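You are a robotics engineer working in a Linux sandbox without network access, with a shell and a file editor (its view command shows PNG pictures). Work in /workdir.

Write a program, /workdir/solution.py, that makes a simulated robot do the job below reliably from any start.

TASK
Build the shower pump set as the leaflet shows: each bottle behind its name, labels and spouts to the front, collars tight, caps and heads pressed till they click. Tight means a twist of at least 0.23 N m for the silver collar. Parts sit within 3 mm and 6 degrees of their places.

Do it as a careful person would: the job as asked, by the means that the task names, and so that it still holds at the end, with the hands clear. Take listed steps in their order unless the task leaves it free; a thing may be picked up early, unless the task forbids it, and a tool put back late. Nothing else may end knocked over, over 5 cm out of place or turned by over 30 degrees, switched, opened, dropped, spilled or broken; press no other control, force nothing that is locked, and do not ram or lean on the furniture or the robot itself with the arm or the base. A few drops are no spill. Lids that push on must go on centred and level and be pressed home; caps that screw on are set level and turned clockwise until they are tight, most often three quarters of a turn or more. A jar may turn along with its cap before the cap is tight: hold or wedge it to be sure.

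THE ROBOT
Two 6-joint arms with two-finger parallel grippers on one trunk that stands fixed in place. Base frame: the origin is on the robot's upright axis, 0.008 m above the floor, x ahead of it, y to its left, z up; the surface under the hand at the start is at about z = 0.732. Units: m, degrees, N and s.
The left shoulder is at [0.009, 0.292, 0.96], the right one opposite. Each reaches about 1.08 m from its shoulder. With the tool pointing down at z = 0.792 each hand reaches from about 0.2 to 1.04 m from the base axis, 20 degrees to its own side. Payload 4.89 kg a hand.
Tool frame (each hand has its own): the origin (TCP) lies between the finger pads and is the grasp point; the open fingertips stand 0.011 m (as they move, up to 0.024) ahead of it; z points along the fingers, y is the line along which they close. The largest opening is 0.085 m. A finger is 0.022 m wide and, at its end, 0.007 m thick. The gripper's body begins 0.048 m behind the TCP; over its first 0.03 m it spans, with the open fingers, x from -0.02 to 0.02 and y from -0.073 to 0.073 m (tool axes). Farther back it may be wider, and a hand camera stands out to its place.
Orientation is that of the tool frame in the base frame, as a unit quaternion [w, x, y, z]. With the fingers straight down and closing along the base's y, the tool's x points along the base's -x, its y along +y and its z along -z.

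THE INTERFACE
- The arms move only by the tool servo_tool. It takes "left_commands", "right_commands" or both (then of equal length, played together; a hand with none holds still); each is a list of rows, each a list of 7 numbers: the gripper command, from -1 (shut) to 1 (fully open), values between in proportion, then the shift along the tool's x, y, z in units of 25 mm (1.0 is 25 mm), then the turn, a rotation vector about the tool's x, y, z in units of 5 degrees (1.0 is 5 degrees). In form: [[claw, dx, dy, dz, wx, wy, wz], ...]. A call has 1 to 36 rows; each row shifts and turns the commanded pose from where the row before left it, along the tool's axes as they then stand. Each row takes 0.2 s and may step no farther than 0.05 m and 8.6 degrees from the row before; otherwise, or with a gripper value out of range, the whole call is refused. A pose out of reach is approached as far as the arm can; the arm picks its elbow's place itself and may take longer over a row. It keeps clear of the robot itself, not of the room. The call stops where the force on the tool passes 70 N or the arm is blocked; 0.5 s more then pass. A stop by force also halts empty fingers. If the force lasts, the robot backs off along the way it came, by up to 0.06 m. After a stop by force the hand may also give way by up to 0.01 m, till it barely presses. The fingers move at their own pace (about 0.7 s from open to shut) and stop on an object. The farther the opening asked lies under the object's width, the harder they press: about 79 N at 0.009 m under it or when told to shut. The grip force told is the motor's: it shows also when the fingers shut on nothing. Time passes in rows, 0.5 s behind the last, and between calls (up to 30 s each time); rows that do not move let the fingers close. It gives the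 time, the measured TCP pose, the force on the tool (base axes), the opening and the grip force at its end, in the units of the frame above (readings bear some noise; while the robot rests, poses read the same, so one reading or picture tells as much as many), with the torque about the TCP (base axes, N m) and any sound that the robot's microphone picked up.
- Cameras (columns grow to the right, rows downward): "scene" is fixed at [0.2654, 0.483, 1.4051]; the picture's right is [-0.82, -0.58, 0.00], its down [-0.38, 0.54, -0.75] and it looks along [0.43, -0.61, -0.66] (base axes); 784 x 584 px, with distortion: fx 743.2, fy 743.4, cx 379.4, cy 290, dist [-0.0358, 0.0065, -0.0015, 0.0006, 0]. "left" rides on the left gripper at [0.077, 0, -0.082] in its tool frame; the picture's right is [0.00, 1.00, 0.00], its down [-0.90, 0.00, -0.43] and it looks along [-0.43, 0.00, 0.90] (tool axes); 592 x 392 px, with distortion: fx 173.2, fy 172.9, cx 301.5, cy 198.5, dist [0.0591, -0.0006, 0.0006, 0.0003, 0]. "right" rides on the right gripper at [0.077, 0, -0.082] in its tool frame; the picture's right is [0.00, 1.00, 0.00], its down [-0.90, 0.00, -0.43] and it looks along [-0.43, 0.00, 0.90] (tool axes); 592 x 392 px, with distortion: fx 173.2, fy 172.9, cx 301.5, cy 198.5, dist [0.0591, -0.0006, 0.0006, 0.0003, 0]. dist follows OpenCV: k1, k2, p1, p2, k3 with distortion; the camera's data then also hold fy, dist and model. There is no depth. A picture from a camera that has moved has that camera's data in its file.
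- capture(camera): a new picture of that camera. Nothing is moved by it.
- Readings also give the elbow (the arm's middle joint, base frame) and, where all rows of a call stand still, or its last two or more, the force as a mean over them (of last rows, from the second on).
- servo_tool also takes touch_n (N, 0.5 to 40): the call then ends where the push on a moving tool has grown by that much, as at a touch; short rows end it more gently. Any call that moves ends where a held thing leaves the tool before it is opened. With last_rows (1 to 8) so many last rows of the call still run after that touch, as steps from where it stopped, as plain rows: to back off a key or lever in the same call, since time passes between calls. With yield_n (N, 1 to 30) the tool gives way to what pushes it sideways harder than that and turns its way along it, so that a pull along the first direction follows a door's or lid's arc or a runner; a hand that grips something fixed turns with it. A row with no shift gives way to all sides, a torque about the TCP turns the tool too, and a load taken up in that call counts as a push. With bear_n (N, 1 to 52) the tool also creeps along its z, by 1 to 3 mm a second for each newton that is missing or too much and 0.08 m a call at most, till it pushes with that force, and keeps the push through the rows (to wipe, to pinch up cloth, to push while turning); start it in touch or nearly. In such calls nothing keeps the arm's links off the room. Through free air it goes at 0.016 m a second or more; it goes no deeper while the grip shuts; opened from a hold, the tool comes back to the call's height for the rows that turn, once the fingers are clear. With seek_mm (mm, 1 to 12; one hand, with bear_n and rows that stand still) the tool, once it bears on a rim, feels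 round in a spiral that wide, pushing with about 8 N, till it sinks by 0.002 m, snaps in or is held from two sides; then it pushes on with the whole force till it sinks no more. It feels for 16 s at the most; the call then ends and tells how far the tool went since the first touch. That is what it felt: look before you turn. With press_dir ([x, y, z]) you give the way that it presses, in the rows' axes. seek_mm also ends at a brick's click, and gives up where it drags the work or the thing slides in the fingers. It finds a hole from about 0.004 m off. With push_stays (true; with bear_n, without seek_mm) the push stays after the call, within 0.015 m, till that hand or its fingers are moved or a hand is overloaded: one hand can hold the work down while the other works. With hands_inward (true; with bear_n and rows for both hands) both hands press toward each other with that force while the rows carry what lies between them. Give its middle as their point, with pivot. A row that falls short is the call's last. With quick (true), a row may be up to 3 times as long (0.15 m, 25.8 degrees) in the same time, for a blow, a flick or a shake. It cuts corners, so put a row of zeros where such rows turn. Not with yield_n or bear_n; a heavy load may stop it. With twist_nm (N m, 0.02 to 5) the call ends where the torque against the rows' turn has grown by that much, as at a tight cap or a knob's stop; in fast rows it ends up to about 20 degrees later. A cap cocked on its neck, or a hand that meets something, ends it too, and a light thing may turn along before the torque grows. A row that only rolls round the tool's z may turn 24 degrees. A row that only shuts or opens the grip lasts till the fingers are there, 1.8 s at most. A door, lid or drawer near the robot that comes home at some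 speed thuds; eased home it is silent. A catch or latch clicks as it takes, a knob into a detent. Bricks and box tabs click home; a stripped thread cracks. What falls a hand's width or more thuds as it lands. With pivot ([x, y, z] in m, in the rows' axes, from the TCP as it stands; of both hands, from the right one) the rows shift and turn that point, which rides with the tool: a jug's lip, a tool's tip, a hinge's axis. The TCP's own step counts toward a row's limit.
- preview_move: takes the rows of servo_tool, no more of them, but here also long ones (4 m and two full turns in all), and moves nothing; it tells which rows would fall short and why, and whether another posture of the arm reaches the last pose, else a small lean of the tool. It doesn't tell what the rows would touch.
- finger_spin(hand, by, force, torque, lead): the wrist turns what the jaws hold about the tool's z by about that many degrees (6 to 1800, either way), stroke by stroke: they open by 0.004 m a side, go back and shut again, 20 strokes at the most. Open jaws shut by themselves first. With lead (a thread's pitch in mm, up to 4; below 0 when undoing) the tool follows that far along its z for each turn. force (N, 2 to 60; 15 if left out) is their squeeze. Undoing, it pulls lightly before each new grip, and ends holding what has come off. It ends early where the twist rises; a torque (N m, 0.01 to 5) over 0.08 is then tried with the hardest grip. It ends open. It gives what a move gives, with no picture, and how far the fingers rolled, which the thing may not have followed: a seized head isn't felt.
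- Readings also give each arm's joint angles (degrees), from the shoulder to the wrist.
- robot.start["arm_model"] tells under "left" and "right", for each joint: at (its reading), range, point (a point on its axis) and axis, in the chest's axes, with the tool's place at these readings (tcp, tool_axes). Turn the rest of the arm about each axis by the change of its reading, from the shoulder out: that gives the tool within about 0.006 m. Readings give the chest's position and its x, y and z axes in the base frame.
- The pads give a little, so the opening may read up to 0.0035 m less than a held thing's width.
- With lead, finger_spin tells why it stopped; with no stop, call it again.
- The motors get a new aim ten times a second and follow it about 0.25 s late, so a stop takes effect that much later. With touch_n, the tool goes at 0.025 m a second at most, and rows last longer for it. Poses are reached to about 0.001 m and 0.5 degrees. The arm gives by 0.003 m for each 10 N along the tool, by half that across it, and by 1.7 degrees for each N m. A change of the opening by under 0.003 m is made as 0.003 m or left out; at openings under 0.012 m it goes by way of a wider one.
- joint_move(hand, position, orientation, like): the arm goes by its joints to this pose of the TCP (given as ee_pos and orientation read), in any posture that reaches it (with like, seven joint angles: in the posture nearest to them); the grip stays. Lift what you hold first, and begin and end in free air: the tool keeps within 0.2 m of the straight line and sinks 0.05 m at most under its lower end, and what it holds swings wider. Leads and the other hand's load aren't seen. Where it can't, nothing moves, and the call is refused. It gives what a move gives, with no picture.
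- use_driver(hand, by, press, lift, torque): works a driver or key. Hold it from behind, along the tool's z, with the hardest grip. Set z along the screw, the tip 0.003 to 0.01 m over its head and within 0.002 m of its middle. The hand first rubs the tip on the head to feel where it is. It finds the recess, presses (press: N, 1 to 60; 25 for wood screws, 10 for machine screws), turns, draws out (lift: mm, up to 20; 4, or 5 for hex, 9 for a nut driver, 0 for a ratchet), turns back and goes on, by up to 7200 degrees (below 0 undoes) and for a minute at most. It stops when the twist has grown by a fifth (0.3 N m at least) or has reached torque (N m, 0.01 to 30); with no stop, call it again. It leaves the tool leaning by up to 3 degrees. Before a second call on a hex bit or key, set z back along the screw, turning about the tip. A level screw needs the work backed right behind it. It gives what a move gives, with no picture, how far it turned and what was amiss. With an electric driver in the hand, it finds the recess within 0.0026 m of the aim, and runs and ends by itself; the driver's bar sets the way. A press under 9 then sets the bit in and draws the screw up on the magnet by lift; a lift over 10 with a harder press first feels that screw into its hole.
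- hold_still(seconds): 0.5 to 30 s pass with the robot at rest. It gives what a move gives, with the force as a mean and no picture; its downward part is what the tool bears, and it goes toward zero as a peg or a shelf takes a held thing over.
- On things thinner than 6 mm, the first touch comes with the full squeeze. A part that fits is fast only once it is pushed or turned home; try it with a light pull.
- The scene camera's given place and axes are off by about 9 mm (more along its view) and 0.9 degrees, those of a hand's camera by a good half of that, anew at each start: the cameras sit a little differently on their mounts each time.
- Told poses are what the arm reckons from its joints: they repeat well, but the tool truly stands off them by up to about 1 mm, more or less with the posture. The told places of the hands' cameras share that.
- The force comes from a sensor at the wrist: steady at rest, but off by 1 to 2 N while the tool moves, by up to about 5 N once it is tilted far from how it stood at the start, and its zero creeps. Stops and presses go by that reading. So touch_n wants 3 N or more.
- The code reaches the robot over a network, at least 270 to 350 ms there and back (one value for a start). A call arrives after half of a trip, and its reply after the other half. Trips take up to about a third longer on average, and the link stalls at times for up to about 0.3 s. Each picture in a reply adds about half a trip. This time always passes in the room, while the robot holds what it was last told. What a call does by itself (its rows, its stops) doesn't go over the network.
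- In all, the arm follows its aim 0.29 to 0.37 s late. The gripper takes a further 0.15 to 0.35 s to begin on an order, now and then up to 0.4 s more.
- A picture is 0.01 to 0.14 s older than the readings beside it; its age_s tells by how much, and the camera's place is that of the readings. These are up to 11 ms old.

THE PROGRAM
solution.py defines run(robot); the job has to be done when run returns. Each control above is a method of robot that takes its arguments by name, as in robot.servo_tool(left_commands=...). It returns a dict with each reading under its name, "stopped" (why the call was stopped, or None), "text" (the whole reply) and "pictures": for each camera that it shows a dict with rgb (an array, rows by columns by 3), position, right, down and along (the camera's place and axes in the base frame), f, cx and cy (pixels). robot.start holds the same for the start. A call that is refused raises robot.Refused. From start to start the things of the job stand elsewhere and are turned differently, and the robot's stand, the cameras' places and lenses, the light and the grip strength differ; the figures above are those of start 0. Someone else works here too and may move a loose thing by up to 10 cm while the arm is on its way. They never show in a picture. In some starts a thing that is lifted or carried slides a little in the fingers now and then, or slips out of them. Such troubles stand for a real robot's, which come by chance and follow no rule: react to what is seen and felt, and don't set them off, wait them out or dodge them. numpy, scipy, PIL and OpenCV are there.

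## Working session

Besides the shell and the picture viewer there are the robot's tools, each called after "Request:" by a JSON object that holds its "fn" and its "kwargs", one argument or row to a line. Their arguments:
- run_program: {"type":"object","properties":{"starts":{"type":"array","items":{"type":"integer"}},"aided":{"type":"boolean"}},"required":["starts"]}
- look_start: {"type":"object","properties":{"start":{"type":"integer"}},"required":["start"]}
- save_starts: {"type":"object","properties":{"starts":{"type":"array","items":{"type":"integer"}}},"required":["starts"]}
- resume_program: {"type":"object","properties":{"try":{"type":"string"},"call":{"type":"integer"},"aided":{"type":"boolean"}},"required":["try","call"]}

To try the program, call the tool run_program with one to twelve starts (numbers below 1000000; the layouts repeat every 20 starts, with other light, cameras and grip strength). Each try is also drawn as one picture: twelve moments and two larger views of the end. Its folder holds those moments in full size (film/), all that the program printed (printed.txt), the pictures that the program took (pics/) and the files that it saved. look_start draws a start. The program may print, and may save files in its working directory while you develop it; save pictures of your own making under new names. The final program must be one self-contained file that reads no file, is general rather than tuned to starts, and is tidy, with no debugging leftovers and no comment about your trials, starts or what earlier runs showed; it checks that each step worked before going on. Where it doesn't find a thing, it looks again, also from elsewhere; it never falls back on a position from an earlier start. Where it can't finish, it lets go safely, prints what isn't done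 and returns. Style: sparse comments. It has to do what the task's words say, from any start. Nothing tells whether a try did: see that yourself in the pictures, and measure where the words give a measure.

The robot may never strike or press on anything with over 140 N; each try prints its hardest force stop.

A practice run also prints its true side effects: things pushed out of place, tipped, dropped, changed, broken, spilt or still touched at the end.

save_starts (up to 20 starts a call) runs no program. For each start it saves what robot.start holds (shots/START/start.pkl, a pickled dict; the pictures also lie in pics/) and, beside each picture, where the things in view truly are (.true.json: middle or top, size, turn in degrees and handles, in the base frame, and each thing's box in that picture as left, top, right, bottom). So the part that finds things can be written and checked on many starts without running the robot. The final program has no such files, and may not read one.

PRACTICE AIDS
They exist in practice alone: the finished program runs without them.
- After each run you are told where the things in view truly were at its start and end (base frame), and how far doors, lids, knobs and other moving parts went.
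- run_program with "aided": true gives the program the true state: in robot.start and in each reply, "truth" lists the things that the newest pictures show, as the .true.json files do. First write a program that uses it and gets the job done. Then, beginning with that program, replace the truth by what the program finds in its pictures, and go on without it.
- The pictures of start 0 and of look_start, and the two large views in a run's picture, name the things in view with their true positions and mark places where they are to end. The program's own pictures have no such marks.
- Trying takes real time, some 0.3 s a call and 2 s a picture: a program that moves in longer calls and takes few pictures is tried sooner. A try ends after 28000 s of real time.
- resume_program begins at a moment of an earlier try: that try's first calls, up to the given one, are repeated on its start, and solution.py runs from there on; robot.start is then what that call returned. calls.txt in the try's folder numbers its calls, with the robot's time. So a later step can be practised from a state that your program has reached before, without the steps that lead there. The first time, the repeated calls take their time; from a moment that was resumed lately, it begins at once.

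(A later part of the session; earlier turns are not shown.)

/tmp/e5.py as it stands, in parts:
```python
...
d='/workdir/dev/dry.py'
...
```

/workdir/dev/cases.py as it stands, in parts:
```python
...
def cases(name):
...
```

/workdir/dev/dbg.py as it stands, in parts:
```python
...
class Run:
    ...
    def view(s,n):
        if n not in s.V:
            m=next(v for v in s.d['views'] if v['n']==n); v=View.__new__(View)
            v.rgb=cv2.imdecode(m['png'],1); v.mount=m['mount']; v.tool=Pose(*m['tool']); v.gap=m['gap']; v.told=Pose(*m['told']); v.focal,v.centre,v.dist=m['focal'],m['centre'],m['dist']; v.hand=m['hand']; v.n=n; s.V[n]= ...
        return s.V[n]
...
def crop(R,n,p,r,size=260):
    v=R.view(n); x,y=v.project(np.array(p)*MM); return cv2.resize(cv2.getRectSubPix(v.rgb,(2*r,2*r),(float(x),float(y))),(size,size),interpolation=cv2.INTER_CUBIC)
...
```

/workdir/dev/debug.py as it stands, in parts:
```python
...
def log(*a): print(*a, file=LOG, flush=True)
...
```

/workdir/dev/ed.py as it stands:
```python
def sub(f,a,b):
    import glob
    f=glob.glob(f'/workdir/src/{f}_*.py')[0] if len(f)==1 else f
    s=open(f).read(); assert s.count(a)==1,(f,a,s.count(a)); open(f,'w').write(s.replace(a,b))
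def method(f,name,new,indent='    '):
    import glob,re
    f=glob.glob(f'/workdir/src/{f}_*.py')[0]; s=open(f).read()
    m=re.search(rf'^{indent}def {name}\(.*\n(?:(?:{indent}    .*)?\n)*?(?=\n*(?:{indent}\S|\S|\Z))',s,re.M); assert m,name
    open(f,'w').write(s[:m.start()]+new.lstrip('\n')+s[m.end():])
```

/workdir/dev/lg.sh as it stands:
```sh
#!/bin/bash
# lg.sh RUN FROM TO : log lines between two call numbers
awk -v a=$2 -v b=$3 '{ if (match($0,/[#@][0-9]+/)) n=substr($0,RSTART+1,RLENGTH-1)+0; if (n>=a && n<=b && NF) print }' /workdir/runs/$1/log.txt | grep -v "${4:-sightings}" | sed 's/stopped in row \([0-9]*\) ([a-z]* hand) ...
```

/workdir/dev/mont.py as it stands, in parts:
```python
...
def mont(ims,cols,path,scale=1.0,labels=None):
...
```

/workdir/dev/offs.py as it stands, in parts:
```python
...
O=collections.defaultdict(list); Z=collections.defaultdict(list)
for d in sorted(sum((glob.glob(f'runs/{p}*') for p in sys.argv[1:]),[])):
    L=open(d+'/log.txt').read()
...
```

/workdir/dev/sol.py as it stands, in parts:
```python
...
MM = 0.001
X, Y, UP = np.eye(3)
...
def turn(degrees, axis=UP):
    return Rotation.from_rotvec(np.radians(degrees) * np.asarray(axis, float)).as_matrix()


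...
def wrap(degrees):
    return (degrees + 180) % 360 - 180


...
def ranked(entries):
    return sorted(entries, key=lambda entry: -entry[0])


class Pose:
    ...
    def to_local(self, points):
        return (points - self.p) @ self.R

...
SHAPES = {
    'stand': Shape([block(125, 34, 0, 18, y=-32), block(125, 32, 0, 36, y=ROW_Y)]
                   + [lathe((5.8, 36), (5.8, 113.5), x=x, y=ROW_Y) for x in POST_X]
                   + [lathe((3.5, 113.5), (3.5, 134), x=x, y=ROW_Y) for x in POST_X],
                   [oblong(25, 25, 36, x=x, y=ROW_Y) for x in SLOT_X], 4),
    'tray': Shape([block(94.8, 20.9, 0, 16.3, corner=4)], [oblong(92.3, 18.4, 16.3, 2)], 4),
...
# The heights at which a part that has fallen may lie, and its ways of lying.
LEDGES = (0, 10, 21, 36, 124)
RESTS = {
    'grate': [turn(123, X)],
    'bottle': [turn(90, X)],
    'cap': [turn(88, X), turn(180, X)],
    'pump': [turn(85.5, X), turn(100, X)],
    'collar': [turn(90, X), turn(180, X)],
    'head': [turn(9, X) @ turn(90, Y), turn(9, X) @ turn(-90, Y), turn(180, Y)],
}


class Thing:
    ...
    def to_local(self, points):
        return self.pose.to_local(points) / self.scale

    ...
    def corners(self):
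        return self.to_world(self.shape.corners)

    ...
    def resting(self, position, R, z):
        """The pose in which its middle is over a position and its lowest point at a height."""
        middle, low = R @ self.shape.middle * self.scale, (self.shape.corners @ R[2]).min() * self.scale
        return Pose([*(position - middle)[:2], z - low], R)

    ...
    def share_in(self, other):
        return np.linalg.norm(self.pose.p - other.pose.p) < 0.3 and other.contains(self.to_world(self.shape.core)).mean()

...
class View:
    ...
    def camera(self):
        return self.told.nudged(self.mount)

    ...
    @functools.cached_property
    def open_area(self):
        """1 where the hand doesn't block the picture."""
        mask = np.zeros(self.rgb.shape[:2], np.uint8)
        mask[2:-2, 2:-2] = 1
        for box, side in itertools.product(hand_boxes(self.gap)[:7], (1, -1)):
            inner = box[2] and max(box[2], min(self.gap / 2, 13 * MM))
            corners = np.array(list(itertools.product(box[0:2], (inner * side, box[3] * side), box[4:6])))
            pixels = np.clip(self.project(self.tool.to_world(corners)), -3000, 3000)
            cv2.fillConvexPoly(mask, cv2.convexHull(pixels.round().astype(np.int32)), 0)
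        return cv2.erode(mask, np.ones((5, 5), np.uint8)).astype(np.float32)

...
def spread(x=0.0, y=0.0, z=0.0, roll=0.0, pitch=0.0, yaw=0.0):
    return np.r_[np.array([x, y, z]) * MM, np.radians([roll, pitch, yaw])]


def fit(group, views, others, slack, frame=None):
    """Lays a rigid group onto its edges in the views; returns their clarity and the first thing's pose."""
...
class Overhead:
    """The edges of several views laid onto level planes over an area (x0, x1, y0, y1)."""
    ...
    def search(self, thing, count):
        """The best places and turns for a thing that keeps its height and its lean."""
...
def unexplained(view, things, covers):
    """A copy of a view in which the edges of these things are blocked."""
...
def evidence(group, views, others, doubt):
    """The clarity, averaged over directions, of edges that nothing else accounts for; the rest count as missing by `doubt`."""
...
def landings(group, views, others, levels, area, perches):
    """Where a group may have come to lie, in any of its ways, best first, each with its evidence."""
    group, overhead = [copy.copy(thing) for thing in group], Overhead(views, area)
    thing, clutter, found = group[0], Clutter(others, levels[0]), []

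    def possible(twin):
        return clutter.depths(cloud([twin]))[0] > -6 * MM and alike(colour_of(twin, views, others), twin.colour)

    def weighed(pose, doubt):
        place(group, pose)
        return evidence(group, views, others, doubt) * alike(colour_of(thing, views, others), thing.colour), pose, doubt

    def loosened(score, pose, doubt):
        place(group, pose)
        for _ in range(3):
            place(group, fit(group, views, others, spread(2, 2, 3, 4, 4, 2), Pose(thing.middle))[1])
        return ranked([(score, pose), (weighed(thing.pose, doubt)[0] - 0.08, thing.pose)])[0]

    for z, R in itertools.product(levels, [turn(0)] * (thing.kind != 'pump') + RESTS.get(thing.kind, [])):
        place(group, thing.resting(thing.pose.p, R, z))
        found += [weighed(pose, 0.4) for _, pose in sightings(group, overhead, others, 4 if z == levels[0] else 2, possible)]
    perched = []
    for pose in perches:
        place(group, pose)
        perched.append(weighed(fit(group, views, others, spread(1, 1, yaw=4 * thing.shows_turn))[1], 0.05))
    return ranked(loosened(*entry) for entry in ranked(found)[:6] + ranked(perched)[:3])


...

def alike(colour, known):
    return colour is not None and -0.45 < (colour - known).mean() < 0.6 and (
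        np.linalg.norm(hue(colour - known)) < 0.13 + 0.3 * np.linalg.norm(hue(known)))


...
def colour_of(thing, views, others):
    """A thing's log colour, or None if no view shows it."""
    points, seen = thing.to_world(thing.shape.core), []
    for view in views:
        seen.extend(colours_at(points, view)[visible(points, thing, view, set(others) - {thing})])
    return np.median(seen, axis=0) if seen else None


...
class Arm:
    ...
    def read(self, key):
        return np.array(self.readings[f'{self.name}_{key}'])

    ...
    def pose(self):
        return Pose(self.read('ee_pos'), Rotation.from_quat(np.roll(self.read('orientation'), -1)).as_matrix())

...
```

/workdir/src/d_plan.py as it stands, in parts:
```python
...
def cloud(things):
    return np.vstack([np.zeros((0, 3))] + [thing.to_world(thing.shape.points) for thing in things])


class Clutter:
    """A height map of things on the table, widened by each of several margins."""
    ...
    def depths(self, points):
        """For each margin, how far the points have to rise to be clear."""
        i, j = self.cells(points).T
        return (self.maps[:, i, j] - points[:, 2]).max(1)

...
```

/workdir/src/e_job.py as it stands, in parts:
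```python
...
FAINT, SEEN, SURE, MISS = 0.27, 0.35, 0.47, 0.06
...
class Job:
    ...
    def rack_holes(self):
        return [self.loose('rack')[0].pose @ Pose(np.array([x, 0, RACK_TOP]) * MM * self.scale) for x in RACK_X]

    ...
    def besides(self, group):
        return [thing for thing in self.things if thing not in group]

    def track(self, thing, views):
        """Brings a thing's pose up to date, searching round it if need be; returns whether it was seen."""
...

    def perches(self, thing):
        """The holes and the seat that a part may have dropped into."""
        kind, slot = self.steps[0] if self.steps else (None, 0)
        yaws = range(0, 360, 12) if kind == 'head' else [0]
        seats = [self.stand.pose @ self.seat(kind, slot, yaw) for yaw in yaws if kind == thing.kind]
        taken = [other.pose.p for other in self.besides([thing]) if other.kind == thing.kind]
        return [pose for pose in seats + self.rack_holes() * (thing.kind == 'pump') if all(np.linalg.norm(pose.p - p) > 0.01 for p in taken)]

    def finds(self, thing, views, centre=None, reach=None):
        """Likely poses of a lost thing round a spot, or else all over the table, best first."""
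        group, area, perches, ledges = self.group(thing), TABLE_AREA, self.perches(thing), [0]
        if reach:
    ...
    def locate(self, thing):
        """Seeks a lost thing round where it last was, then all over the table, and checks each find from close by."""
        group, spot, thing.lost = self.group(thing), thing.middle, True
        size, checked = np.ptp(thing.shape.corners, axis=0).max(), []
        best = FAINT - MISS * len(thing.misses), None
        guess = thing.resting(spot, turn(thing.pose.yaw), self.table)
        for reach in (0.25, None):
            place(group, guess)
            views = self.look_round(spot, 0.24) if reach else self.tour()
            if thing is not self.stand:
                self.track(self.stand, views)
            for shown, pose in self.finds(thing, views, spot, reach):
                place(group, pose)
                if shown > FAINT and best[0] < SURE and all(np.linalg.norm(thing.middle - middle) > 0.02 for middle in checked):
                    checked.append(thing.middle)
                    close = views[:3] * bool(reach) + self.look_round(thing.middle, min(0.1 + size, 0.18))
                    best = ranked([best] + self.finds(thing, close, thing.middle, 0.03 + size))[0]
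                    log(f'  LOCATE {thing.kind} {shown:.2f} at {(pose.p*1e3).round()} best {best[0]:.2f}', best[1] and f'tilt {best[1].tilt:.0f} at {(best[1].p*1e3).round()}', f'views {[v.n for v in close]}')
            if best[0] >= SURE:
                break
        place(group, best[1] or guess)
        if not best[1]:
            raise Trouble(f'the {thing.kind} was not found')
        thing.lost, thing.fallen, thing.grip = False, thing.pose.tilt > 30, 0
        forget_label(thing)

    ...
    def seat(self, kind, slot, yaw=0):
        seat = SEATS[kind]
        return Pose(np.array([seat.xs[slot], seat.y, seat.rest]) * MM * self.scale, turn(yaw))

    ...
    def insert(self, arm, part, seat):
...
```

```bash
cd /workdir && dev/lg.sh 027_start124 689 700; tail -n +1197 runs/027_start124/log.txt | grep "LOCATE\|TROUBLE\|locate" | head; dev/lg.sh 027_start131 438 445; cd dev; python - <<'E'
from dbg import *
ims=[];lab=[]
for run,n0,p in (('027_start124',761,(510,-179,878)),('027_start131',444,(698,30,910)),('027_start132',1039,(572,-166,770))):
    R=Run(run); ns=[v['n'] for v in R.d['views'] if v['n']>n0][:3]
    for n in ns: ims.append(crop(R,n,p,70,420)); lab.append(f'{run[-3:]} {n}')
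    print([(t['centre'],t['yaw'],t['tilt'],t['foot_top_z']) for t in R.d['truth'][ns[1]] if 'head' in t['name']])
mont(ims,3,'/workdir/pics/m.png',labels=lab)
E
```

```text
fit426 @689 sight stand 0.72 d 0.2 0.7 -0.5 r -0.3 0.1 -0.0
fit427 @689 sight pump 0.59 d 0.4 0.3 -0.0 r 0.0 -0.0 0.0
fit428 @689 <genexpr> head 0.81 d -1.0 -0.2 -0.1 r -0.0 -0.1 -0.1
fit429 @689 <genexpr> head 0.39 d -0.3 -0.9 -0.2 r 0.0 -0.0 -2.5
fit430 @689 <genexpr> head 0.39 d -0.5 -0.9 -0.0 r 0.0 -0.1 1.0
fit431 @689 <genexpr> head 0.38 d -0.2 -0.9 -0.2 r 0.0 -0.0 -0.6
fit432 @689 <genexpr> head 0.36 d -0.2 -0.9 -0.2 r 0.0 0.0 -1.0
fit433 @689 <genexpr> head 0.36 d -0.5 -1.0 -0.0 r 0.0 -0.0 0.1
fit434 @689 <genexpr> head 0.43 d -0.2 -1.0 -0.2 r 0.0 -0.0 1.8
fit435 @689 <genexpr> head 0.45 d -0.5 -0.9 0.0 r 0.0 -0.1 0.9
fit436 @689 <genexpr> head 0.45 d -0.4 -1.0 -0.1 r -0.0 -0.1 0.0
fit437 @689 <genexpr> head 0.44 d -0.4 -1.0 -0.0 r -0.0 -0.1 -3.7
fit438 @689 <genexpr> head 0.81 d -0.4 -1.1 -0.1 r 0.0 -0.1 3.6
fit439 @689 <genexpr> head 0.80 d -0.4 -1.0 -0.1 r -0.0 -0.1 -0.3
fit440 @689 <genexpr> head 0.80 d -0.4 -1.0 -0.1 r -0.0 -0.1 -4.1
fit441 @689 <genexpr> head 0.79 d -0.4 -0.9 -0.1 r -0.0 -0.1 -8.0
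fit442 @689 <genexpr> head 0.46 d -0.7 -1.1 0.2 r 0.0 -0.1 -0.4
fit443 @689 <genexpr> head 0.45 d -0.6 -1.0 0.1 r -0.0 -0.1 -4.1
fit444 @689 <genexpr> head 0.38 d -0.2 -1.1 -0.2 r -0.0 0.0 1.6
fit445 @689 <genexpr> head 0.38 d -0.3 -1.0 -0.2 r -0.0 -0.0 -1.9
fit446 @689 <genexpr> head 0.35 d -0.4 -1.2 -0.1 r -0.0 0.0 1.5
fit447 @689 <genexpr> head 0.37 d -0.5 -1.1 -0.1 r -0.0 -0.0 -0.4
fit448 @689 <genexpr> head 0.36 d -0.4 -1.1 -0.1 r -0.0 -0.1 -3.7
fit449 @689 <genexpr> head 0.35 d -0.2 -1.1 -0.2 r -0.0 -0.0 1.1
OFF head 0.2 0.2 0.0 -0.3
== install @689 head 2
right @689 head 666.6 -46.2 746.6 y81 t90
pick @689 right head 666.6 -46.2 746.6 y81 t90 [14.6 -16.3 23.8 y-171 t125]
#690 t2136 l park n27 g31 -> 376.1 619.4 1080.8 y-0.0 F 0.2 0.1 -0.9 T 0.01 gap 31.2/0  
#691 t2144 r travel n36 g72 -> 544.7 -313.4 910.5 y89.5 F -1.2 -0.2 -1.6 T -0.02 gap 72.0/0  
#692 t2148 r travel n15 g72 -> 694.2 -32.1 902.7 y171.1 F -2.0 0.4 -2.2 T -0.01 gap 72.0/0  
fit450 @693 track head 0.53 d 0.2 -0.5 0.0 r 0.0 -0.0 -5.1
fit451 @693 track head 0.52 d 0.4 -0.6 0.0 r -0.0 -0.0 -5.7
#694 t2153 r go n16 g72 -> 693.9 -33.2 797.9 y165.7 F -1.2 0.8 -2.2 T 0.04 gap 72.0/0  
#695 t2156 r feel n8 g72 -> 693.9 -34.2 758.9 y166.2 F -1.6 0.6 -2.2 T 0.01 gap 72.0/0  
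fit456 @696 track head 0.47 d 0.4 -0.4 0.0 r 0.0 -0.0 0.3
fit457 @696 track head 0.47 d 0.5 -0.4 0.0 r 0.0 -0.0 0.3
#697 t2159 r grip n1 g55 -> 695.2 -34.0 761.8 y166.1 F -1.3 0.0 -0.9 T -0.04 gap 54.3/0 STOP1 held thing left the tool; the comma 
TROUBLE ('head', 2) STOP1 held thing left the tool; the commanded pose is now the measured one
== install @697 head 2
right @697 head 666.1 -45.1 746.6 y76 t90
pick @697 right head 666.1 -45.1 746.6 y76 t90 [14.6 -16.3 23.8 y-171 t125]
#698 t2163 r travel n15 g72 -> 694.1 -32.8 904.6 y166.1 F -1.7 0.6 -2.4 T 0.0 gap 72.4/0  
fit462 @699 track head 0.51 d 0.7 -3.3 0.0 r 0.0 -0.0 1.2
fit463 @699 track head 0.50 d 0.7 -3.3 -0.0 r -0.0 0.0 1.1
#700 t2168 r go n16 g72 -> 692.0 -28.8 796.8 y167.5 F -1.9 0.4 -2.4 T -0.01 gap 72.4/0  
TROUBLE ('head', 2) the part slipped out
 locate @759 head 521.8 -208.0 940.4 y-88 t0
 locate @785 head 521.8 -207.9 735.0 y-88 t0
 locate @811 head 521.8 -207.9 735.0 y-88 t0
 locate @837 head 521.8 -207.9 735.0 y-88 t0
#438 t1084 l travel n19 g13 -> 699.9 29.9 970.2 y4.2 F -0.6 1.0 -0.4 T 0.02 gap 21.8/48  
fit311 @439 track stand 0.69 d 0.4 -0.3 0.0 r -0.0 0.0 -0.1
fit312 @439 held_at head 0.77 d 0.3 -0.0 -0.2 r -0.0 0.1 -0.4
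fit313 @439 held_at head 0.78 d 0.4 -0.0 -0.5 r -0.0 0.0 -0.4
fit314 @439 held_at head 0.79 d 0.8 -0.1 -1.0 r -0.0 -0.6 -0.5
fit315 @439 sight stand 0.69 d -0.0 -0.2 0.1 r 0.1 -0.0 0.0
fit316 @439 sight pump 0.63 d -0.1 -0.2 -0.0 r -0.0 -0.0 0.0
#440 t1086 l go n2 g13 -> 699.6 31.3 961.3 y4.2 F -0.6 0.5 -0.2 T 0.04 gap 21.8/48  
fit317 @441 held_at head 0.78 d -0.3 -0.0 -0.2 r -0.0 0.1 -0.0
fit318 @441 held_at head 0.79 d 0.0 -0.1 -0.8 r -0.0 -0.2 -0.1
fit319 @441 held_at head 0.78 d 0.2 -0.1 -1.0 r -0.0 -0.6 -0.1
fit320 @441 sight stand 0.68 d -0.5 -0.3 -0.1 r 0.1 -0.0 0.0
fit321 @441 sight pump 0.65 d -0.5 -0.6 -0.0 r 0.0 0.0 0.0
#442 t1088 l align n1 g13 -> 698.8 30.4 960.6 y4.2 F -0.9 0.9 -0.1 T 0.04 gap 21.8/48  
#443 t1090 l feel n5 g27 -> 698.4 30.7 948.2 y4.7 F -0.5 0.9 -0.2 T 0.04 gap 26.9/0  
DROP head 698.9 30.6 919.9 rel -0.7 32.9 174.0
TROUBLE ('head', 1) the part slipped out
locate @443 head 698.9 30.6 919.9 y-86 t0
#444 t1095 l travel n19 g60 -> 681.4 29.3 985.7 y-80.3 F 0.0 0.6 -0.5 T 0.02 gap 60.1/0  
[([0.502, -0.143, 0.923], -89.0, 0, [0.912, 0.934]), ([0.5, -0.078, 0.923], -89.0, 0, [0.912, 0.934]), ([0.51, -0.179, 0.878], 108.0, 180, [0.867, 0.889])]
[([0.678, 0.091, 0.922], -87.0, 0, [0.912, 0.932]), ([0.623, -0.186, 0.756], -68.0, 0, [0.746, 0.766]), ([0.68, 0.029, 0.915], -87.0, 48, [0.887, 0.943])]
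[([0.486, -0.213, 0.906], 75.0, 0, [0.896, 0.916]), ([0.559, -0.181, 0.771], 44.0, 90, [0.759, 0.784]), ([0.615, -0.474, 0.747], -81.0, 0, [0.737, 0.756])]
```

View /workdir/pics/m.png

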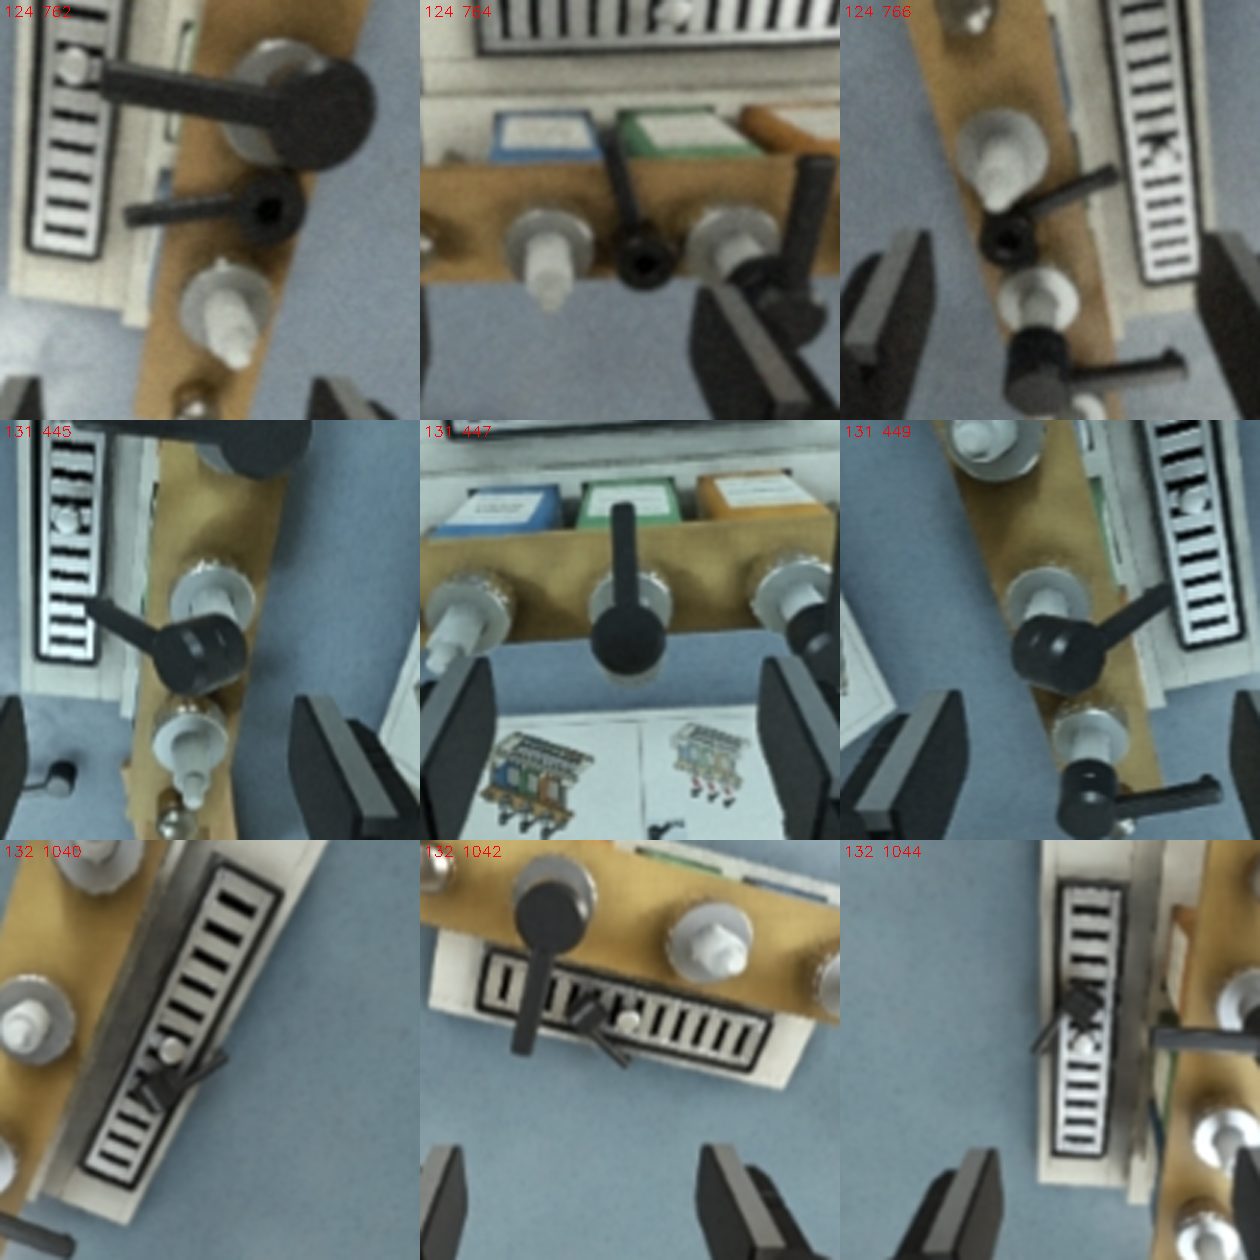

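```bash
cd /workdir && cat dev/cases.py dev/t_locate.py; ls runs | sed 's/_start.*//' | uniq -c | tail -12 | tr '\n' ' '
```

```text
# the looks that followed each drop, as test cases
from dbg import *
import re,os
START=pickle.load(open('shots/0/start.pkl','rb')); START.pop('pictures')
def job(R,n):
    T,B,d=state(R,n); j=Job(types.SimpleNamespace(start=START)); j.things,j.built,j.stand,j.steps,j.table,j.scale,j.first_sight,j.edge=T,B,B[0],d['steps'],d['table'],d['scale'],d['first'],Pose(*d['edge']); return j
def cases(name):
    R=Run(name); ns=[v['n'] for v in R.d['views']]; seen=set(); log=open(f'runs/{name}/log.txt').read()
    for m in re.finditer(r'^ locate @(\d+) (\w+) (\S+) (\S+) (\S+).*\n((?:(?! locate|==).*\n)*)',log,re.M):
        n,k=int(m[1]),m[2]; spot=np.array([float(m[i]) for i in(3,4,5)])*MM
        if (k,m[3]) in seen: continue
        seen.add((k,m[3])); j=job(R,n); w=re.findall(rf'^ pick @\d+ \w+ {k} (\S+) (\S+)',log[log.rindex('== install',0,m.start()):],re.M)
        if not w: continue
        was=np.array([float(x) for x in w[0]])*MM
        t=min(j.loose(k) or [j.stand],key=lambda t:np.linalg.norm(t.pose.p[:2]-was)); t.lost=True
        V=[R.view(x) for x in [x for x in ns if x>n][:3]]
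        if not V: continue
        truth=[u for v in V for u in (R.d['truth'].get(v.n) or []) if 'centre' in u]
        yield R,n,j,t,V,spot,truth
# replays the looks that followed each drop: python dev/t_locate.py RUNPREFIX [starts]
from cases import *
def one(name):
    out=[]
    for R,n,j,t,V,spot,truth in cases(name):
        k=t.kind; t0=time.time(); j.track(j.stand,V); F=j.finds(t,V,spot,.25)
        if not F: out.append((crop(R,V[1].n,spot*1e3,100,150),f'{name[-3:]} {k} none')); continue
        t.pose=F[0][1]; mid=t.middle
        other=max([0]+[a for a,p in F if np.linalg.norm(p.to_world(t.shape.middle)-mid)>.04]); v=max(V,key=lambda v:match(t,v,j.things).hits.sum()); r=25 if k in('cap','collar','head') else 75
        out.append((overlay(v,[t],75//r,(mid,r),j.things),f'{name[-2:]} {F[0][0]*100:.0f}/{other*100:.0f} t{t.pose.tilt:.0f}'))
        print(f'{time.time()-t0:.0f}s',end=' ',flush=True)
    return out
if __name__=='__main__':
    import multiprocessing as mp; cv2.setNumThreads(1)
    N=[f'{sys.argv[1]}_start{s}' for s in sys.argv[2:]]; I=sum(mp.Pool(2).map(one,N,1),[]); mont([i for i,_ in I],10,'pics/m.png',labels=[l for _,l in I])
      1 016       8 017       4 018      12 019       6 020       6 021      12 022       1 023       1 024      12 025      12 026      12 027 
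```

```bash
cd /workdir && cat > dev/mk_bench.py <<'E'
# caches locate cases with truth: /tmp/bench/NAME.pkl
from cases import *
os.makedirs('/tmp/bench',exist_ok=True)
def kind_of(u): return 'bottle' if 'bottle' in u['name'] else KIND.get(u['name'])
def one(name):
    try:
        R=Run(name)
        if not any(R.d['truth'].values()): return 0
        c=0; log=open(f'runs/{name}/log.txt').read()
        for R,n,j,t,V,spot,truth in cases(name):
            if t is j.stand: continue
            ns=[v['n'] for v in R.d['views'] if v['n']>n]
            m=re.search(rf'^ locate @{n} .*\n((?:(?! locate|==| pick| right| relocate).*\n)*)',log,re.M); last=max(map(int,re.findall(r'#(\d+)',m[1])),default=n)+1
            truth=[u for x in ns if x<=last for u in (R.d['truth'].get(x) or []) if 'centre' in u and kind_of(u)==t.kind]
            mine=[u for u in truth if all(np.linalg.norm(o.middle-u['centre'])>.015 for o in j.things if o is not t and o.kind==t.kind)]
            if not mine: continue
            close=[]
            for a,vs in re.findall(r'LOCATE \w+ \S+ at \[(.*?)\].*views \[(.*)\]',m[1]):
                if np.linalg.norm(np.array(a.split(),float)[:2]*MM-mine[0]['centre'][:2])<.05: close=[R.view(int(x)) for x in vs.split(',')][-3:]
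            j.track(j.stand,V); j.robot=None
            for a in j.arms: a.robot=None
            for v in V+close+j.first_sight[0]: vars(v).pop('slopes',None); vars(v).pop('open_area',None)
            pickle.dump((j,t,V,close,spot,mine[0]),open(f'/tmp/bench/{name}_{n}_{t.kind}.pkl','wb')); c+=1
        return c
    except Exception as e: print(name,repr(e)); return 0
if __name__=='__main__':
    import multiprocessing as mp; cv2.setNumThreads(1)
    N=sorted(os.path.basename(d) for p in sys.argv[1:] for d in glob.glob(f'runs/{p}*')); print(mp.Pool(2).map(one,N,1))
E
cat > dev/bench.py <<'E'
# python dev/bench.py [pattern]: finder against the truth
from cases import *
def load(f):
    j,t,V,close,spot,u=pickle.load(open(f,'rb'))
    for x in j.things+j.first_sight[1]: x.shape=SHAPES[x.kind]
    return j,t,V,close,spot,u
def good(t,pose,u,loose=False):
    t=copy.copy(t); t.pose=pose; d=t.middle-u['centre']
    return np.linalg.norm(d[:2])<.035 if loose else np.linalg.norm(d)<(.007 if t.kind not in('pump','bottle') else .01) and abs(pose.tilt-u['tilt'])<16
def one(f):
    j,t,V,close,spot,u=load(f); out=[]; t0=time.time()
    for views,c,r,loose in [(V,spot,.25,True)]+[(V+close,np.array(u['centre']),.03+np.ptp(t.shape.corners,axis=0).max(),False)]*bool(close):
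        F=j.finds(t,views,c,r); out+=[max([0]+[s for s,p in F if good(t,p,u,loose)]),max([0]+[s for s,p in F if not good(t,p,u,loose)])]
    return os.path.basename(f)[:-4].replace('start',''),np.round(out,2),u['tilt'],round((u['foot_top_z'][0]-j.table)*1e3),round(np.abs(np.subtract(u['centre'],spot))[:2].max(),2),round(time.time()-t0)
if __name__=='__main__':
    import multiprocessing as mp; cv2.setNumThreads(1)
    A=mp.Pool(2).map(one,sorted(sum((glob.glob(f'/tmp/bench/*{p}*') for p in sys.argv[1:] or ['']),[])),1)
    for a in A:
        o=a[1]
        if o[0]<.33 or o[1]>o[0] or len(o)>2 and (o[2]<.4 or o[3]>o[2]-.02) or len(A)<15: print(*a)
    B=np.array([a[1] for a in A if len(a[1])>2]); print(len(A),'first found',sum(a[1][0]>FAINT for a in A),'top',sum(a[1][0]>max(a[1][1],FAINT) for a in A),'| close',len(B),'top',(B[:,2]>B[:,3]).sum(),'mean',B.mean(0).round(2),'time',np.mean([a[-1] for a in A]))
E
OMP_NUM_THREADS=1 timeout 560 python dev/mk_bench.py 020 021 023 024 025 027; ls /tmp/bench | sed 's/.*_//' | sort | uniq -c; du -sh /tmp/bench
```

```text
[0, 0, 0, 0, 0, 0, 0, 0, 0, 0, 0, 0, 0, 0, 0, 0, 1, 9, 1, 5, 6, 1, 2, 5, 3, 0, 13, 1, 9, 4, 6, 0, 5, 2, 14, 9, 6, 21]
     16 bottle.pkl
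      2 cap.pkl
     25 collar.pkl
      4 grate.pkl
     56 head.pkl
      2 plate.pkl
     15 pump.pkl
      3 tray.pkl
1.5G	/tmp/bench
```

```bash
cd /workdir && OMP_NUM_THREADS=1 python dev/bench.py > /tmp/bench0.txt 2>&1; cat /tmp/bench0.txt
```

```text
Still running in the background as job /tmp/bash_jobs.1000/44e97f504dc3 (pid 9654).
```

```bash
cat /tmp/bench0.txt
```

```text
025_103_380_collar [0.   0.46] 90 -2 0.26 6
025_103_545_head [0.   0.26] 180 -1 0.29 20
025_103_638_head [0.   0.18] 180 -741 0.43 10
025_103_696_head [0.   0.18] 180 -741 0.42 10
025_106_631_collar [0.   0.58] 0 133 0.25 5
025_106_652_collar [0.   0.44] 0 133 0.28 4
025_106_679_collar [0.   0.26] 0 133 0.24 7
025_108_293_cap [0.28 0.4 ] 87 -4 0.16 6
025_110_217_pump [0.   0.32] 54 74 0.03 7
025_110_262_pump [0.09 0.38] 54 73 0.07 8
027_124_582_head [0.44 0.52 0.52 0.43] 180 0 0.06 27
027_124_759_head [0.   0.19] 180 132 0.03 21
027_126_474_head [0.39 0.29 0.   0.32] 48 146 0.02 46
027_126_535_head [0.36 0.18 0.   0.23] 48 146 0.08 45
027_126_587_head [0.33 0.48 0.   0.27] 48 146 0.11 45
027_126_643_head [0.53 0.34 0.   0.43] 180 32 0.13 26
027_126_703_head [0.43 0.15 0.   0.45] 180 32 0.02 30
027_126_741_head [0.45 0.14 0.   0.44] 180 32 0.02 31
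027_126_779_head [0.44 0.08 0.   0.45] 180 32 0.02 31
027_130_231_bottle [0 0] 90 -739 0.08 9
027_131_443_head [0.23 0.41] 48 141 0.02 23
027_132_1038_head [0.28 0.25 0.   0.29] 90 22 0.05 43
027_132_1075_head [0.28 0.3 ] 90 22 0.01 21
027_132_311_collar [0.58 0.65 0.64 0.51] 180 0 0.04 19
027_132_404_collar [0.38 0.32 0.35 0.29] 90 -6 0.01 10
027_132_577_collar [0.   0.39 0.36 0.26] 90 -5 0.24 10
027_132_727_collar [0.3  0.37 0.6  0.26] 180 0 0.04 7
027_134_583_head [0.   0.44] 90 -746 0.71 17
027_134_623_head [0.   0.43] 90 -746 0.71 18
027_134_684_head [0.   0.38] 90 -746 0.77 17
027_134_716_head [0.   0.41] 90 -746 0.77 17
027_134_818_head [0.   0.31] 90 -746 0.81 17
027_134_865_head [0.   0.35] 90 -746 0.81 17
027_135_59_grate [0.52 0.27 0.48 0.49] 0 1 0.02 13
027_135_749_collar [0.36 0.54 0.37 0.33] 90 16 0.01 17
027_135_77_grate [0.51 0.12 0.47 0.5 ] 0 1 0.01 14
027_135_807_collar [0.39 0.47 0.35 0.28] 90 -3 0.01 10
027_135_98_grate [0.49 0.27 0.46 0.49] 0 1 0.02 15
123 first found 104 top 96 | close 72 top 61 mean [0.56 0.32 0.53 0.38] time 15.317073170731707
```

```bash
cd /workdir && cat > dev/bshow.py <<'E'
from bench import *
ims=[];lab=[]
for p in sys.argv[1:]:
    j,t,V,close,spot,u=load(glob.glob(f'/tmp/bench/*{p}*')[0]); print(p,u['tilt'],'yaw rel',wrap(u['yaw']-j.stand.pose.yaw).round(),(j.stand.to_local(np.array(u['centre']))*1e3).round())
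    for v in (close or V)[:3]: ims.append(crop(None or types.SimpleNamespace(view=lambda n:v),0,np.array(u['centre'])*1e3,int(175*(.015+np.ptp(t.shape.corners,axis=0).max()/2)/np.linalg.norm(v.camera.p-u['centre']))+8,240)); lab.append(p)
mont(ims,6,'pics/m.png',labels=lab)
E
python dev/bshow.py 110_217 126_474 131_443 126_703 135_59 132_404 135_749 106_631
```

```text
110_217 54 yaw rel 31.0 [283. 222. 129.]
126_474 48 yaw rel -0.0 [ 62.  15. 169.]
131_443 48 yaw rel -0.0 [ -0.  14. 169.]
126_703 180 yaw rel 149.0 [ 50. -65.  41.]
135_59 0 yaw rel -46.0 [-134.  263.   11.]
132_404 90 yaw rel -29.0 [261.  23.  15.]
135_749 90 yaw rel -0.0 [10. -7. 36.]
106_631 0 yaw rel -51.0 [-47.  36. 135.]
```

View /workdir/pics/m.png

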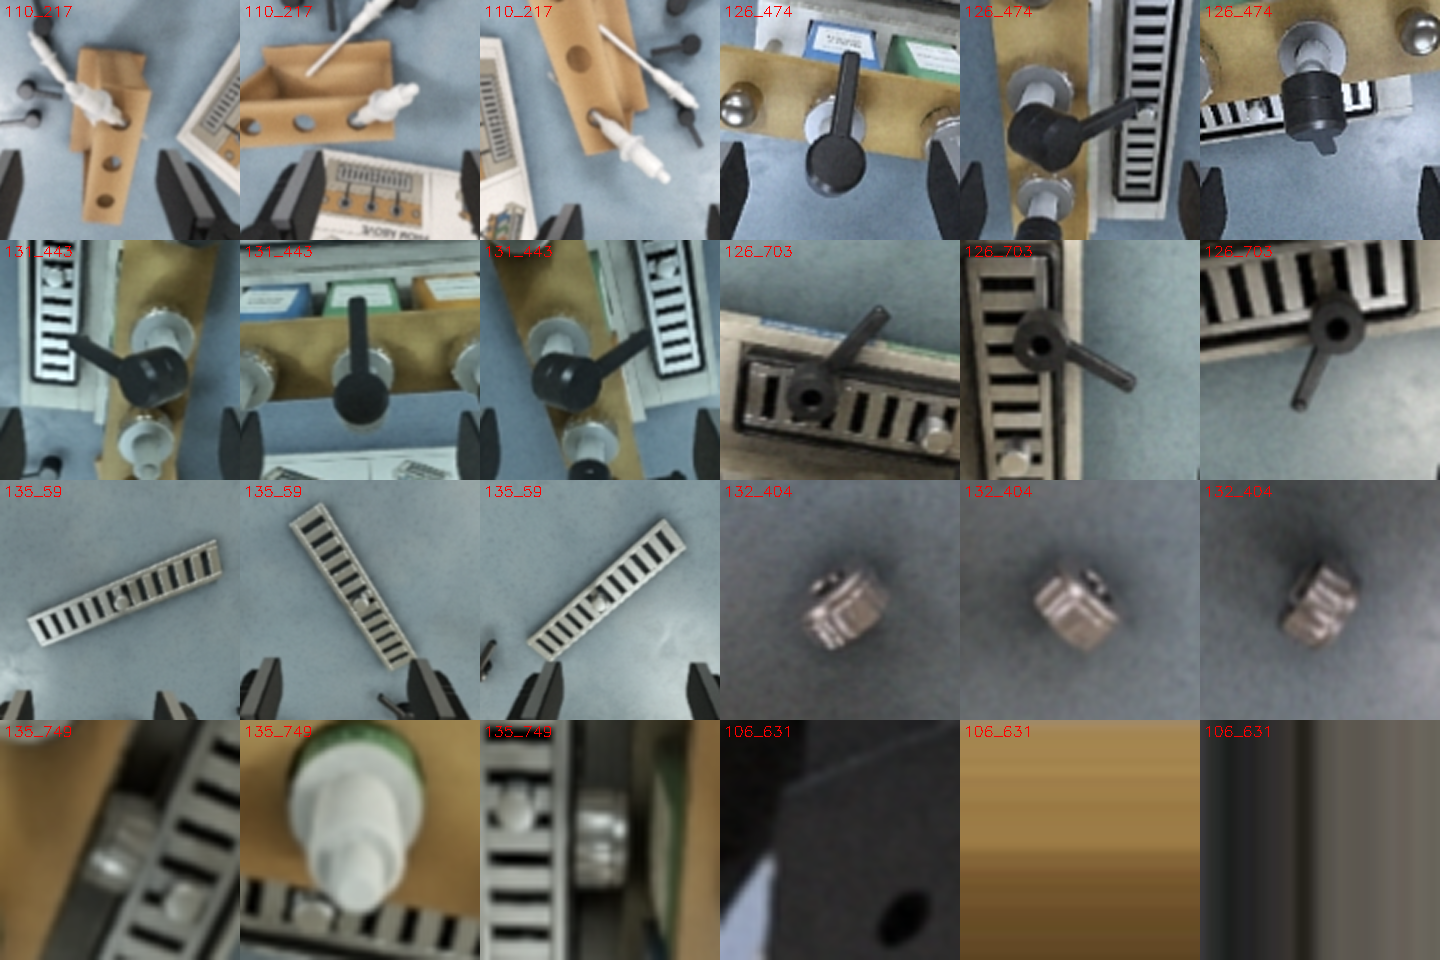

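```bash
cd /workdir && python - <<'E'
import sys; sys.path.insert(0,'dev')
from ed import *
sub('a','LEDGES = (0, 10, 21, 36, 124)','LEDGES = (0, 10, 21, 30, 36, 124)')
sub('a','''    'head': [turn(9, X) @ turn(90, Y), turn(9, X) @ turn(-90, Y), turn(180, Y)],
}
''','''    'head': [turn(9, X) @ turn(90, Y), turn(9, X) @ turn(-90, Y), turn(180, Y)],
}
HUNG_ON_STEM = Pose(2.3 * MM * UP, turn(48, X))
''')
method('e','perches','''
    def perches(self, thing):
        """The holes and the seat that a part may have dropped into."""
        seats = [self.stand.pose @ self.seat(kind, slot) for kind, slot in self.steps[:1] if kind == thing.kind]
        if thing.kind == 'head':
            seats = [seat @ Pose(R=turn(yaw)) @ way for seat in seats for yaw in range(0, 360, 12) for way in (Pose(), HUNG_ON_STEM)]
        if thing.kind == 'pump':
            seats += self.rack_holes()
        taken = [other.pose.p for other in self.besides([thing]) if other.kind == thing.kind]
        return [seat for seat in seats if all(np.linalg.norm(seat.p - p) > 0.01 for p in taken)]
''')
sub('e','thing.pose.tilt > 30, 0','thing.pose.tilt > 60, 0')
sub('b','''    group, overhead = [copy.copy(thing) for thing in group], Overhead(views, area)
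''','''    group, overhead = [copy.copy(thing) for thing in group], Overhead([unexplained(view, others, []) for view in views], area)
''')
E
OMP_NUM_THREADS=1 timeout 570 python dev/bench.py 124_759 124_582 126_474 126_703 131_443 132_1038 132_1075 132_311 132_404 132_727 135_749 135_807 108_293 135_59
```

```text
025_108_293_cap [0.   0.48] 87 -4 0.16 6
027_124_582_head [0.37 0.56 0.52 0.47] 180 0 0.06 37
027_124_759_head [0.   0.19] 180 132 0.03 30
027_126_474_head [0.76 0.29 0.77 0.26] 48 146 0.02 65
027_126_703_head [0.52 0.   0.54 0.45] 180 32 0.02 40
027_131_443_head [0.7  0.42] 48 141 0.02 29
027_132_1038_head [0.29 0.27 0.35 0.26] 90 22 0.05 58
027_132_1075_head [0.23 0.25] 90 22 0.01 24
027_132_311_collar [0.57 0.64 0.64 0.52] 180 0 0.04 20
027_132_404_collar [0.38 0.27 0.35 0.29] 90 -6 0.01 11
027_132_727_collar [0.3  0.25 0.6  0.26] 180 0 0.04 7
027_135_59_grate [0.52 0.27 0.48 0.49] 0 1 0.02 15
027_135_749_collar [0.36 0.52 0.37 0.32] 90 16 0.01 20
027_135_807_collar [0.39 0.45 0.35 0.28] 90 -3 0.01 10
14 first found 11 top 7 | close 10 top 9 mean [0.45 0.35 0.5  0.36] time 26.571428571428573
```

```bash
cd /workdir && cat > /tmp/a.py <<'E'
import sys; sys.path.insert(0,'/workdir/dev')
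from bench import *
for p,R0 in (('124_759',turn(180,Y)),('132_1038',None),('108_293',None)):
    j,t,V,close,spot,u=load(glob.glob(f'/tmp/bench/*{p}*')[0]); o=j.besides([t]); best=[]
    for R in [R0] if R0 is not None else RESTS[t.kind][:2]:
      for yaw in range(0,360,10):
        t.pose=t.resting(np.array(u['centre']),turn(yaw)@R,u['foot_top_z'][0] if R0 is not None else u['centre'][2]-.0105); best.append(fit([t],V,o,spread(2,2,1,yaw=4),Pose(t.middle)))
    s,t.pose=ranked(best)[0]; c=colour_of(t,V,o)
    print(p,s,'ev',evidence([t],V,o,.4),'col',c,t.colour,alike(c,t.colour),'depth',Clutter(o,j.table).depths(cloud([t]))[0],[(x.kind,t.share_in(x)) for x in o if t.share_in(x)])
    for m in (0,1):
        oh=Overhead([unexplained(v,o,[]) for v in V] if m else V,(spot[0]-.25,spot[0]+.25,spot[1]-.25,spot[1]+.25)); S=oh.search(t,400)
        print([(i,round(a,2)) for i,(a,q) in enumerate(S) if np.linalg.norm(q.p-t.pose.p)<.006],[round(a,2) for a,_ in S[:5]])
E
OMP_NUM_THREADS=1 python /tmp/a.py
```

```text
124_759 0.49734041509007737 ev 0.42910289068389196 col [3.71357207 3.63758616 3.4657359 ] [3.8286414  3.8918203  3.91202301] False depth -0.0008498899135990223 []
[(0, np.float64(0.45))] [np.float64(0.45), np.float64(0.33), np.float64(0.31), np.float64(0.3), np.float64(0.29)]
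[(0, np.float64(0.43))] [np.float64(0.43), np.float64(0.33), np.float64(0.27), np.float64(0.27), np.float64(0.24)]
132_1038 0.5108984683720263 ev 0.14162763967981984 col [4.92725369 4.93086381 4.86367343] [3.97029191 3.98898405 4.00733319] False depth 0.016775526560965814 [('grate', np.float64(0.1511627906976744)), ('tray', np.float64(0.38372093023255816))]
[] [np.float64(0.41), np.float64(0.4), np.float64(0.4), np.float64(0.39), np.float64(0.39)]
[(92, np.float64(0.19))] [np.float64(0.33), np.float64(0.33), np.float64(0.33), np.float64(0.33), np.float64(0.32)]
108_293 0.3786747900644938 ev 0.2843317360017393 col [4.41884061 4.39444915 4.41884061] [4.34380542 4.36944785 4.33073334] True depth 0.03249570679280478 []
[(5, np.float64(0.37))] [np.float64(0.43), np.float64(0.43), np.float64(0.42), np.float64(0.41), np.float64(0.39)]
[(3, np.float64(0.33))] [np.float64(0.37), np.float64(0.37), np.float64(0.35), np.float64(0.33), np.float64(0.32)]
```

```bash
cd /workdir && python - <<'E'
import sys; sys.path.insert(0,'dev')
from ed import *
sub('b','''    def possible(twin):
        return clutter.depths(cloud([twin]))[0] > -6 * MM and alike(colour_of(twin, views, others), twin.colour)
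''','''    def coloured(twin):
        tint = 0.35 if twin.corners[:, 2].min() > levels[0] + 0.06 else 0.13
        return alike(colour_of(twin, views, others), twin.colour, tint)

    def possible(twin):
        return clutter.depths(cloud([twin]))[0] > -6 * MM and coloured(twin)
''')
sub('b','doubt) * alike(colour_of(thing, views, others), thing.colour), pose','doubt) * coloured(thing), pose')
sub('b','''def alike(colour, known):''','''def alike(colour, known, tint=0.13):''')
sub('b','< 0.13 + 0.3 *','< tint + 0.3 *')
E
OMP_NUM_THREADS=1 nohup python dev/bench.py > /tmp/bench1.txt 2>&1 &
sleep 1; cd /workdir; grep -h "TEXT" runs/027_start128/log.txt runs/027_start135/log.txt | cut -c300-620; grep -B8 "TEXT" runs/027_start128/log.txt | grep -v TEXT | cut -c1-150 | head -20;  grep -B6 "TEXT" runs/027_start135/log.txt | grep -v TEXT | cut -c1-150
```

```text
.217, 0.1199, 1.2169] left hand out of reach, approached as far as the arm can: row 17 (row 17: the arm would meet the other arm; short by 0.0 m and 4.0 degrees) right_ee_pos: [0.3799, -0.6201, 1.0799] right_orientation: [0.001, -0.001, 1.0, -0.001] right_contact_force: [0.5, -0.2, 0.1] right_ft_torque: [
[0.222, 0.0971, 1.1828] left hand out of reach, approached as far as the arm can: row 24 (row 24: the arm would meet the other arm; short by 0.001 m and 3.0 degrees) right_ee_pos: [0.3799, -0.6201, 1.0799] right_orientation: [0.001, -0.001, 1.0, -0.001] right_contact_force: [0.1, 0.0, 0.1] right_ft_torque
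0.017, 0.305, 1.3619] right_ee_pos: [0.3208, 0.1759, 0.8135] right_orientation: [-0.08, 0.881, -0.336, 0.324] right_contact_force: [-0.3, -0.5, 0.4] right_ft_torque: [0.03, 0.07, 0.01] right_finger_gap: 0.0503 right_finger_force: 45.7 right_joint angles: [67.5, 39.3, 0.0, 102.5, 154.0, 127.3, -74.9] right
   #233 t605 l go n16 g32 -> 431.3 -263.7 793.7 y-33.2 F -0.6 0.4 0.7 T 0.04 gap 32.0/0  
   #234 t607 l feel n8 g32 touch_n=5 -> 431.5 -263.9 757.9 y-33.2 F -0.8 0.1 0.9 T 0.07 gap 32.0/0  
  fit141 @235 track cap 0.59 d -0.6 -0.8 0.0 r 0.0 0.0 -2.1
  fit142 @235 track cap 0.61 d -0.6 -1.0 0.0 r 0.0 0.0 -3.5
  fit145 @235 sightings cap 0.46 d -4.8 1.0 -0.0 r -0.0 -0.0 -5.3
   #236 t610 l grip n1 g12 -> 431.5 -263.8 757.9 y-33.2 F -0.8 0.4 0.8 T 0.07 gap 18.0/21  
 set_down @236 left [440.0 -270.0 733.3 y103 t0]
   #237 t614 l travel n36 g12 -> 427.7 -268.5 781.4 y-89.1 F -0.3 -0.4 0.2 T 0.08 gap 18.0/22  
--
   #245 t632 l travel n13 g32 -> 431.0 -264.0 900.7 y-35.4 F -1.5 -0.1 1.0 T 0.1 gap 30.4/0  
  fit150 @246 track cap 0.65 d 1.0 0.8 0.0 r 0.0 -0.0 -0.2
   #247 t637 l go n16 g32 -> 431.0 -264.4 794.0 y-35.5 F -1.0 -0.4 1.0 T 0.12 gap 30.4/0  
   #248 t640 l feel n8 g32 touch_n=5 -> 432.5 -262.9 758.0 y-35.5 F -0.9 -0.6 0.8 T 0.12 gap 30.4/0  
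  fit151 @249 track cap 0.68 d -1.0 -0.4 0.0 r -0.0 -0.0 0.0
   #250 t642 l grip n1 g12 -> 432.5 -262.9 758.0 y-35.5 F -0.9 -0.6 0.9 T 0.14 gap 18.0/21  
 set_down @250 left [440.0 -210.0 733.3 y145 t0]
   #251 t648 l travel n32 g12 -> 429.8 -233.3 787.8 y-112.6 F -0.4 -1.1 -2.5 T 0.07 gap 18.0/22  
   #480 t1506 r go n12 g62 -> 296.3 139.1 829.5 y173.2 F -0.2 -0.3 1.0 T 0.02 gap 60.1/0  
   #481 t1509 r feel n11 g62 touch_n=5 -> 296.0 139.4 779.1 y173.2 F -0.4 -0.2 1.1 T -0.01 gap 60.1/0  
  fit215 @482 track bottle 0.78 d -0.0 0.4 0.0 r -0.0 -0.0 -0.3
   #483 t1512 r grip n1 g45 -> 296.0 139.4 779.1 y173.0 F -0.2 0.1 1.4 T -0.01 gap 50.3/46  
 set_down @483 right [440.0 330.0 739.1 y83 t0]
   #484 t1516 r travel n36 g45 -> 320.8 175.9 813.5 y144.7 F -0.3 -0.5 0.4 T 0.01 gap 50.3/46  
```

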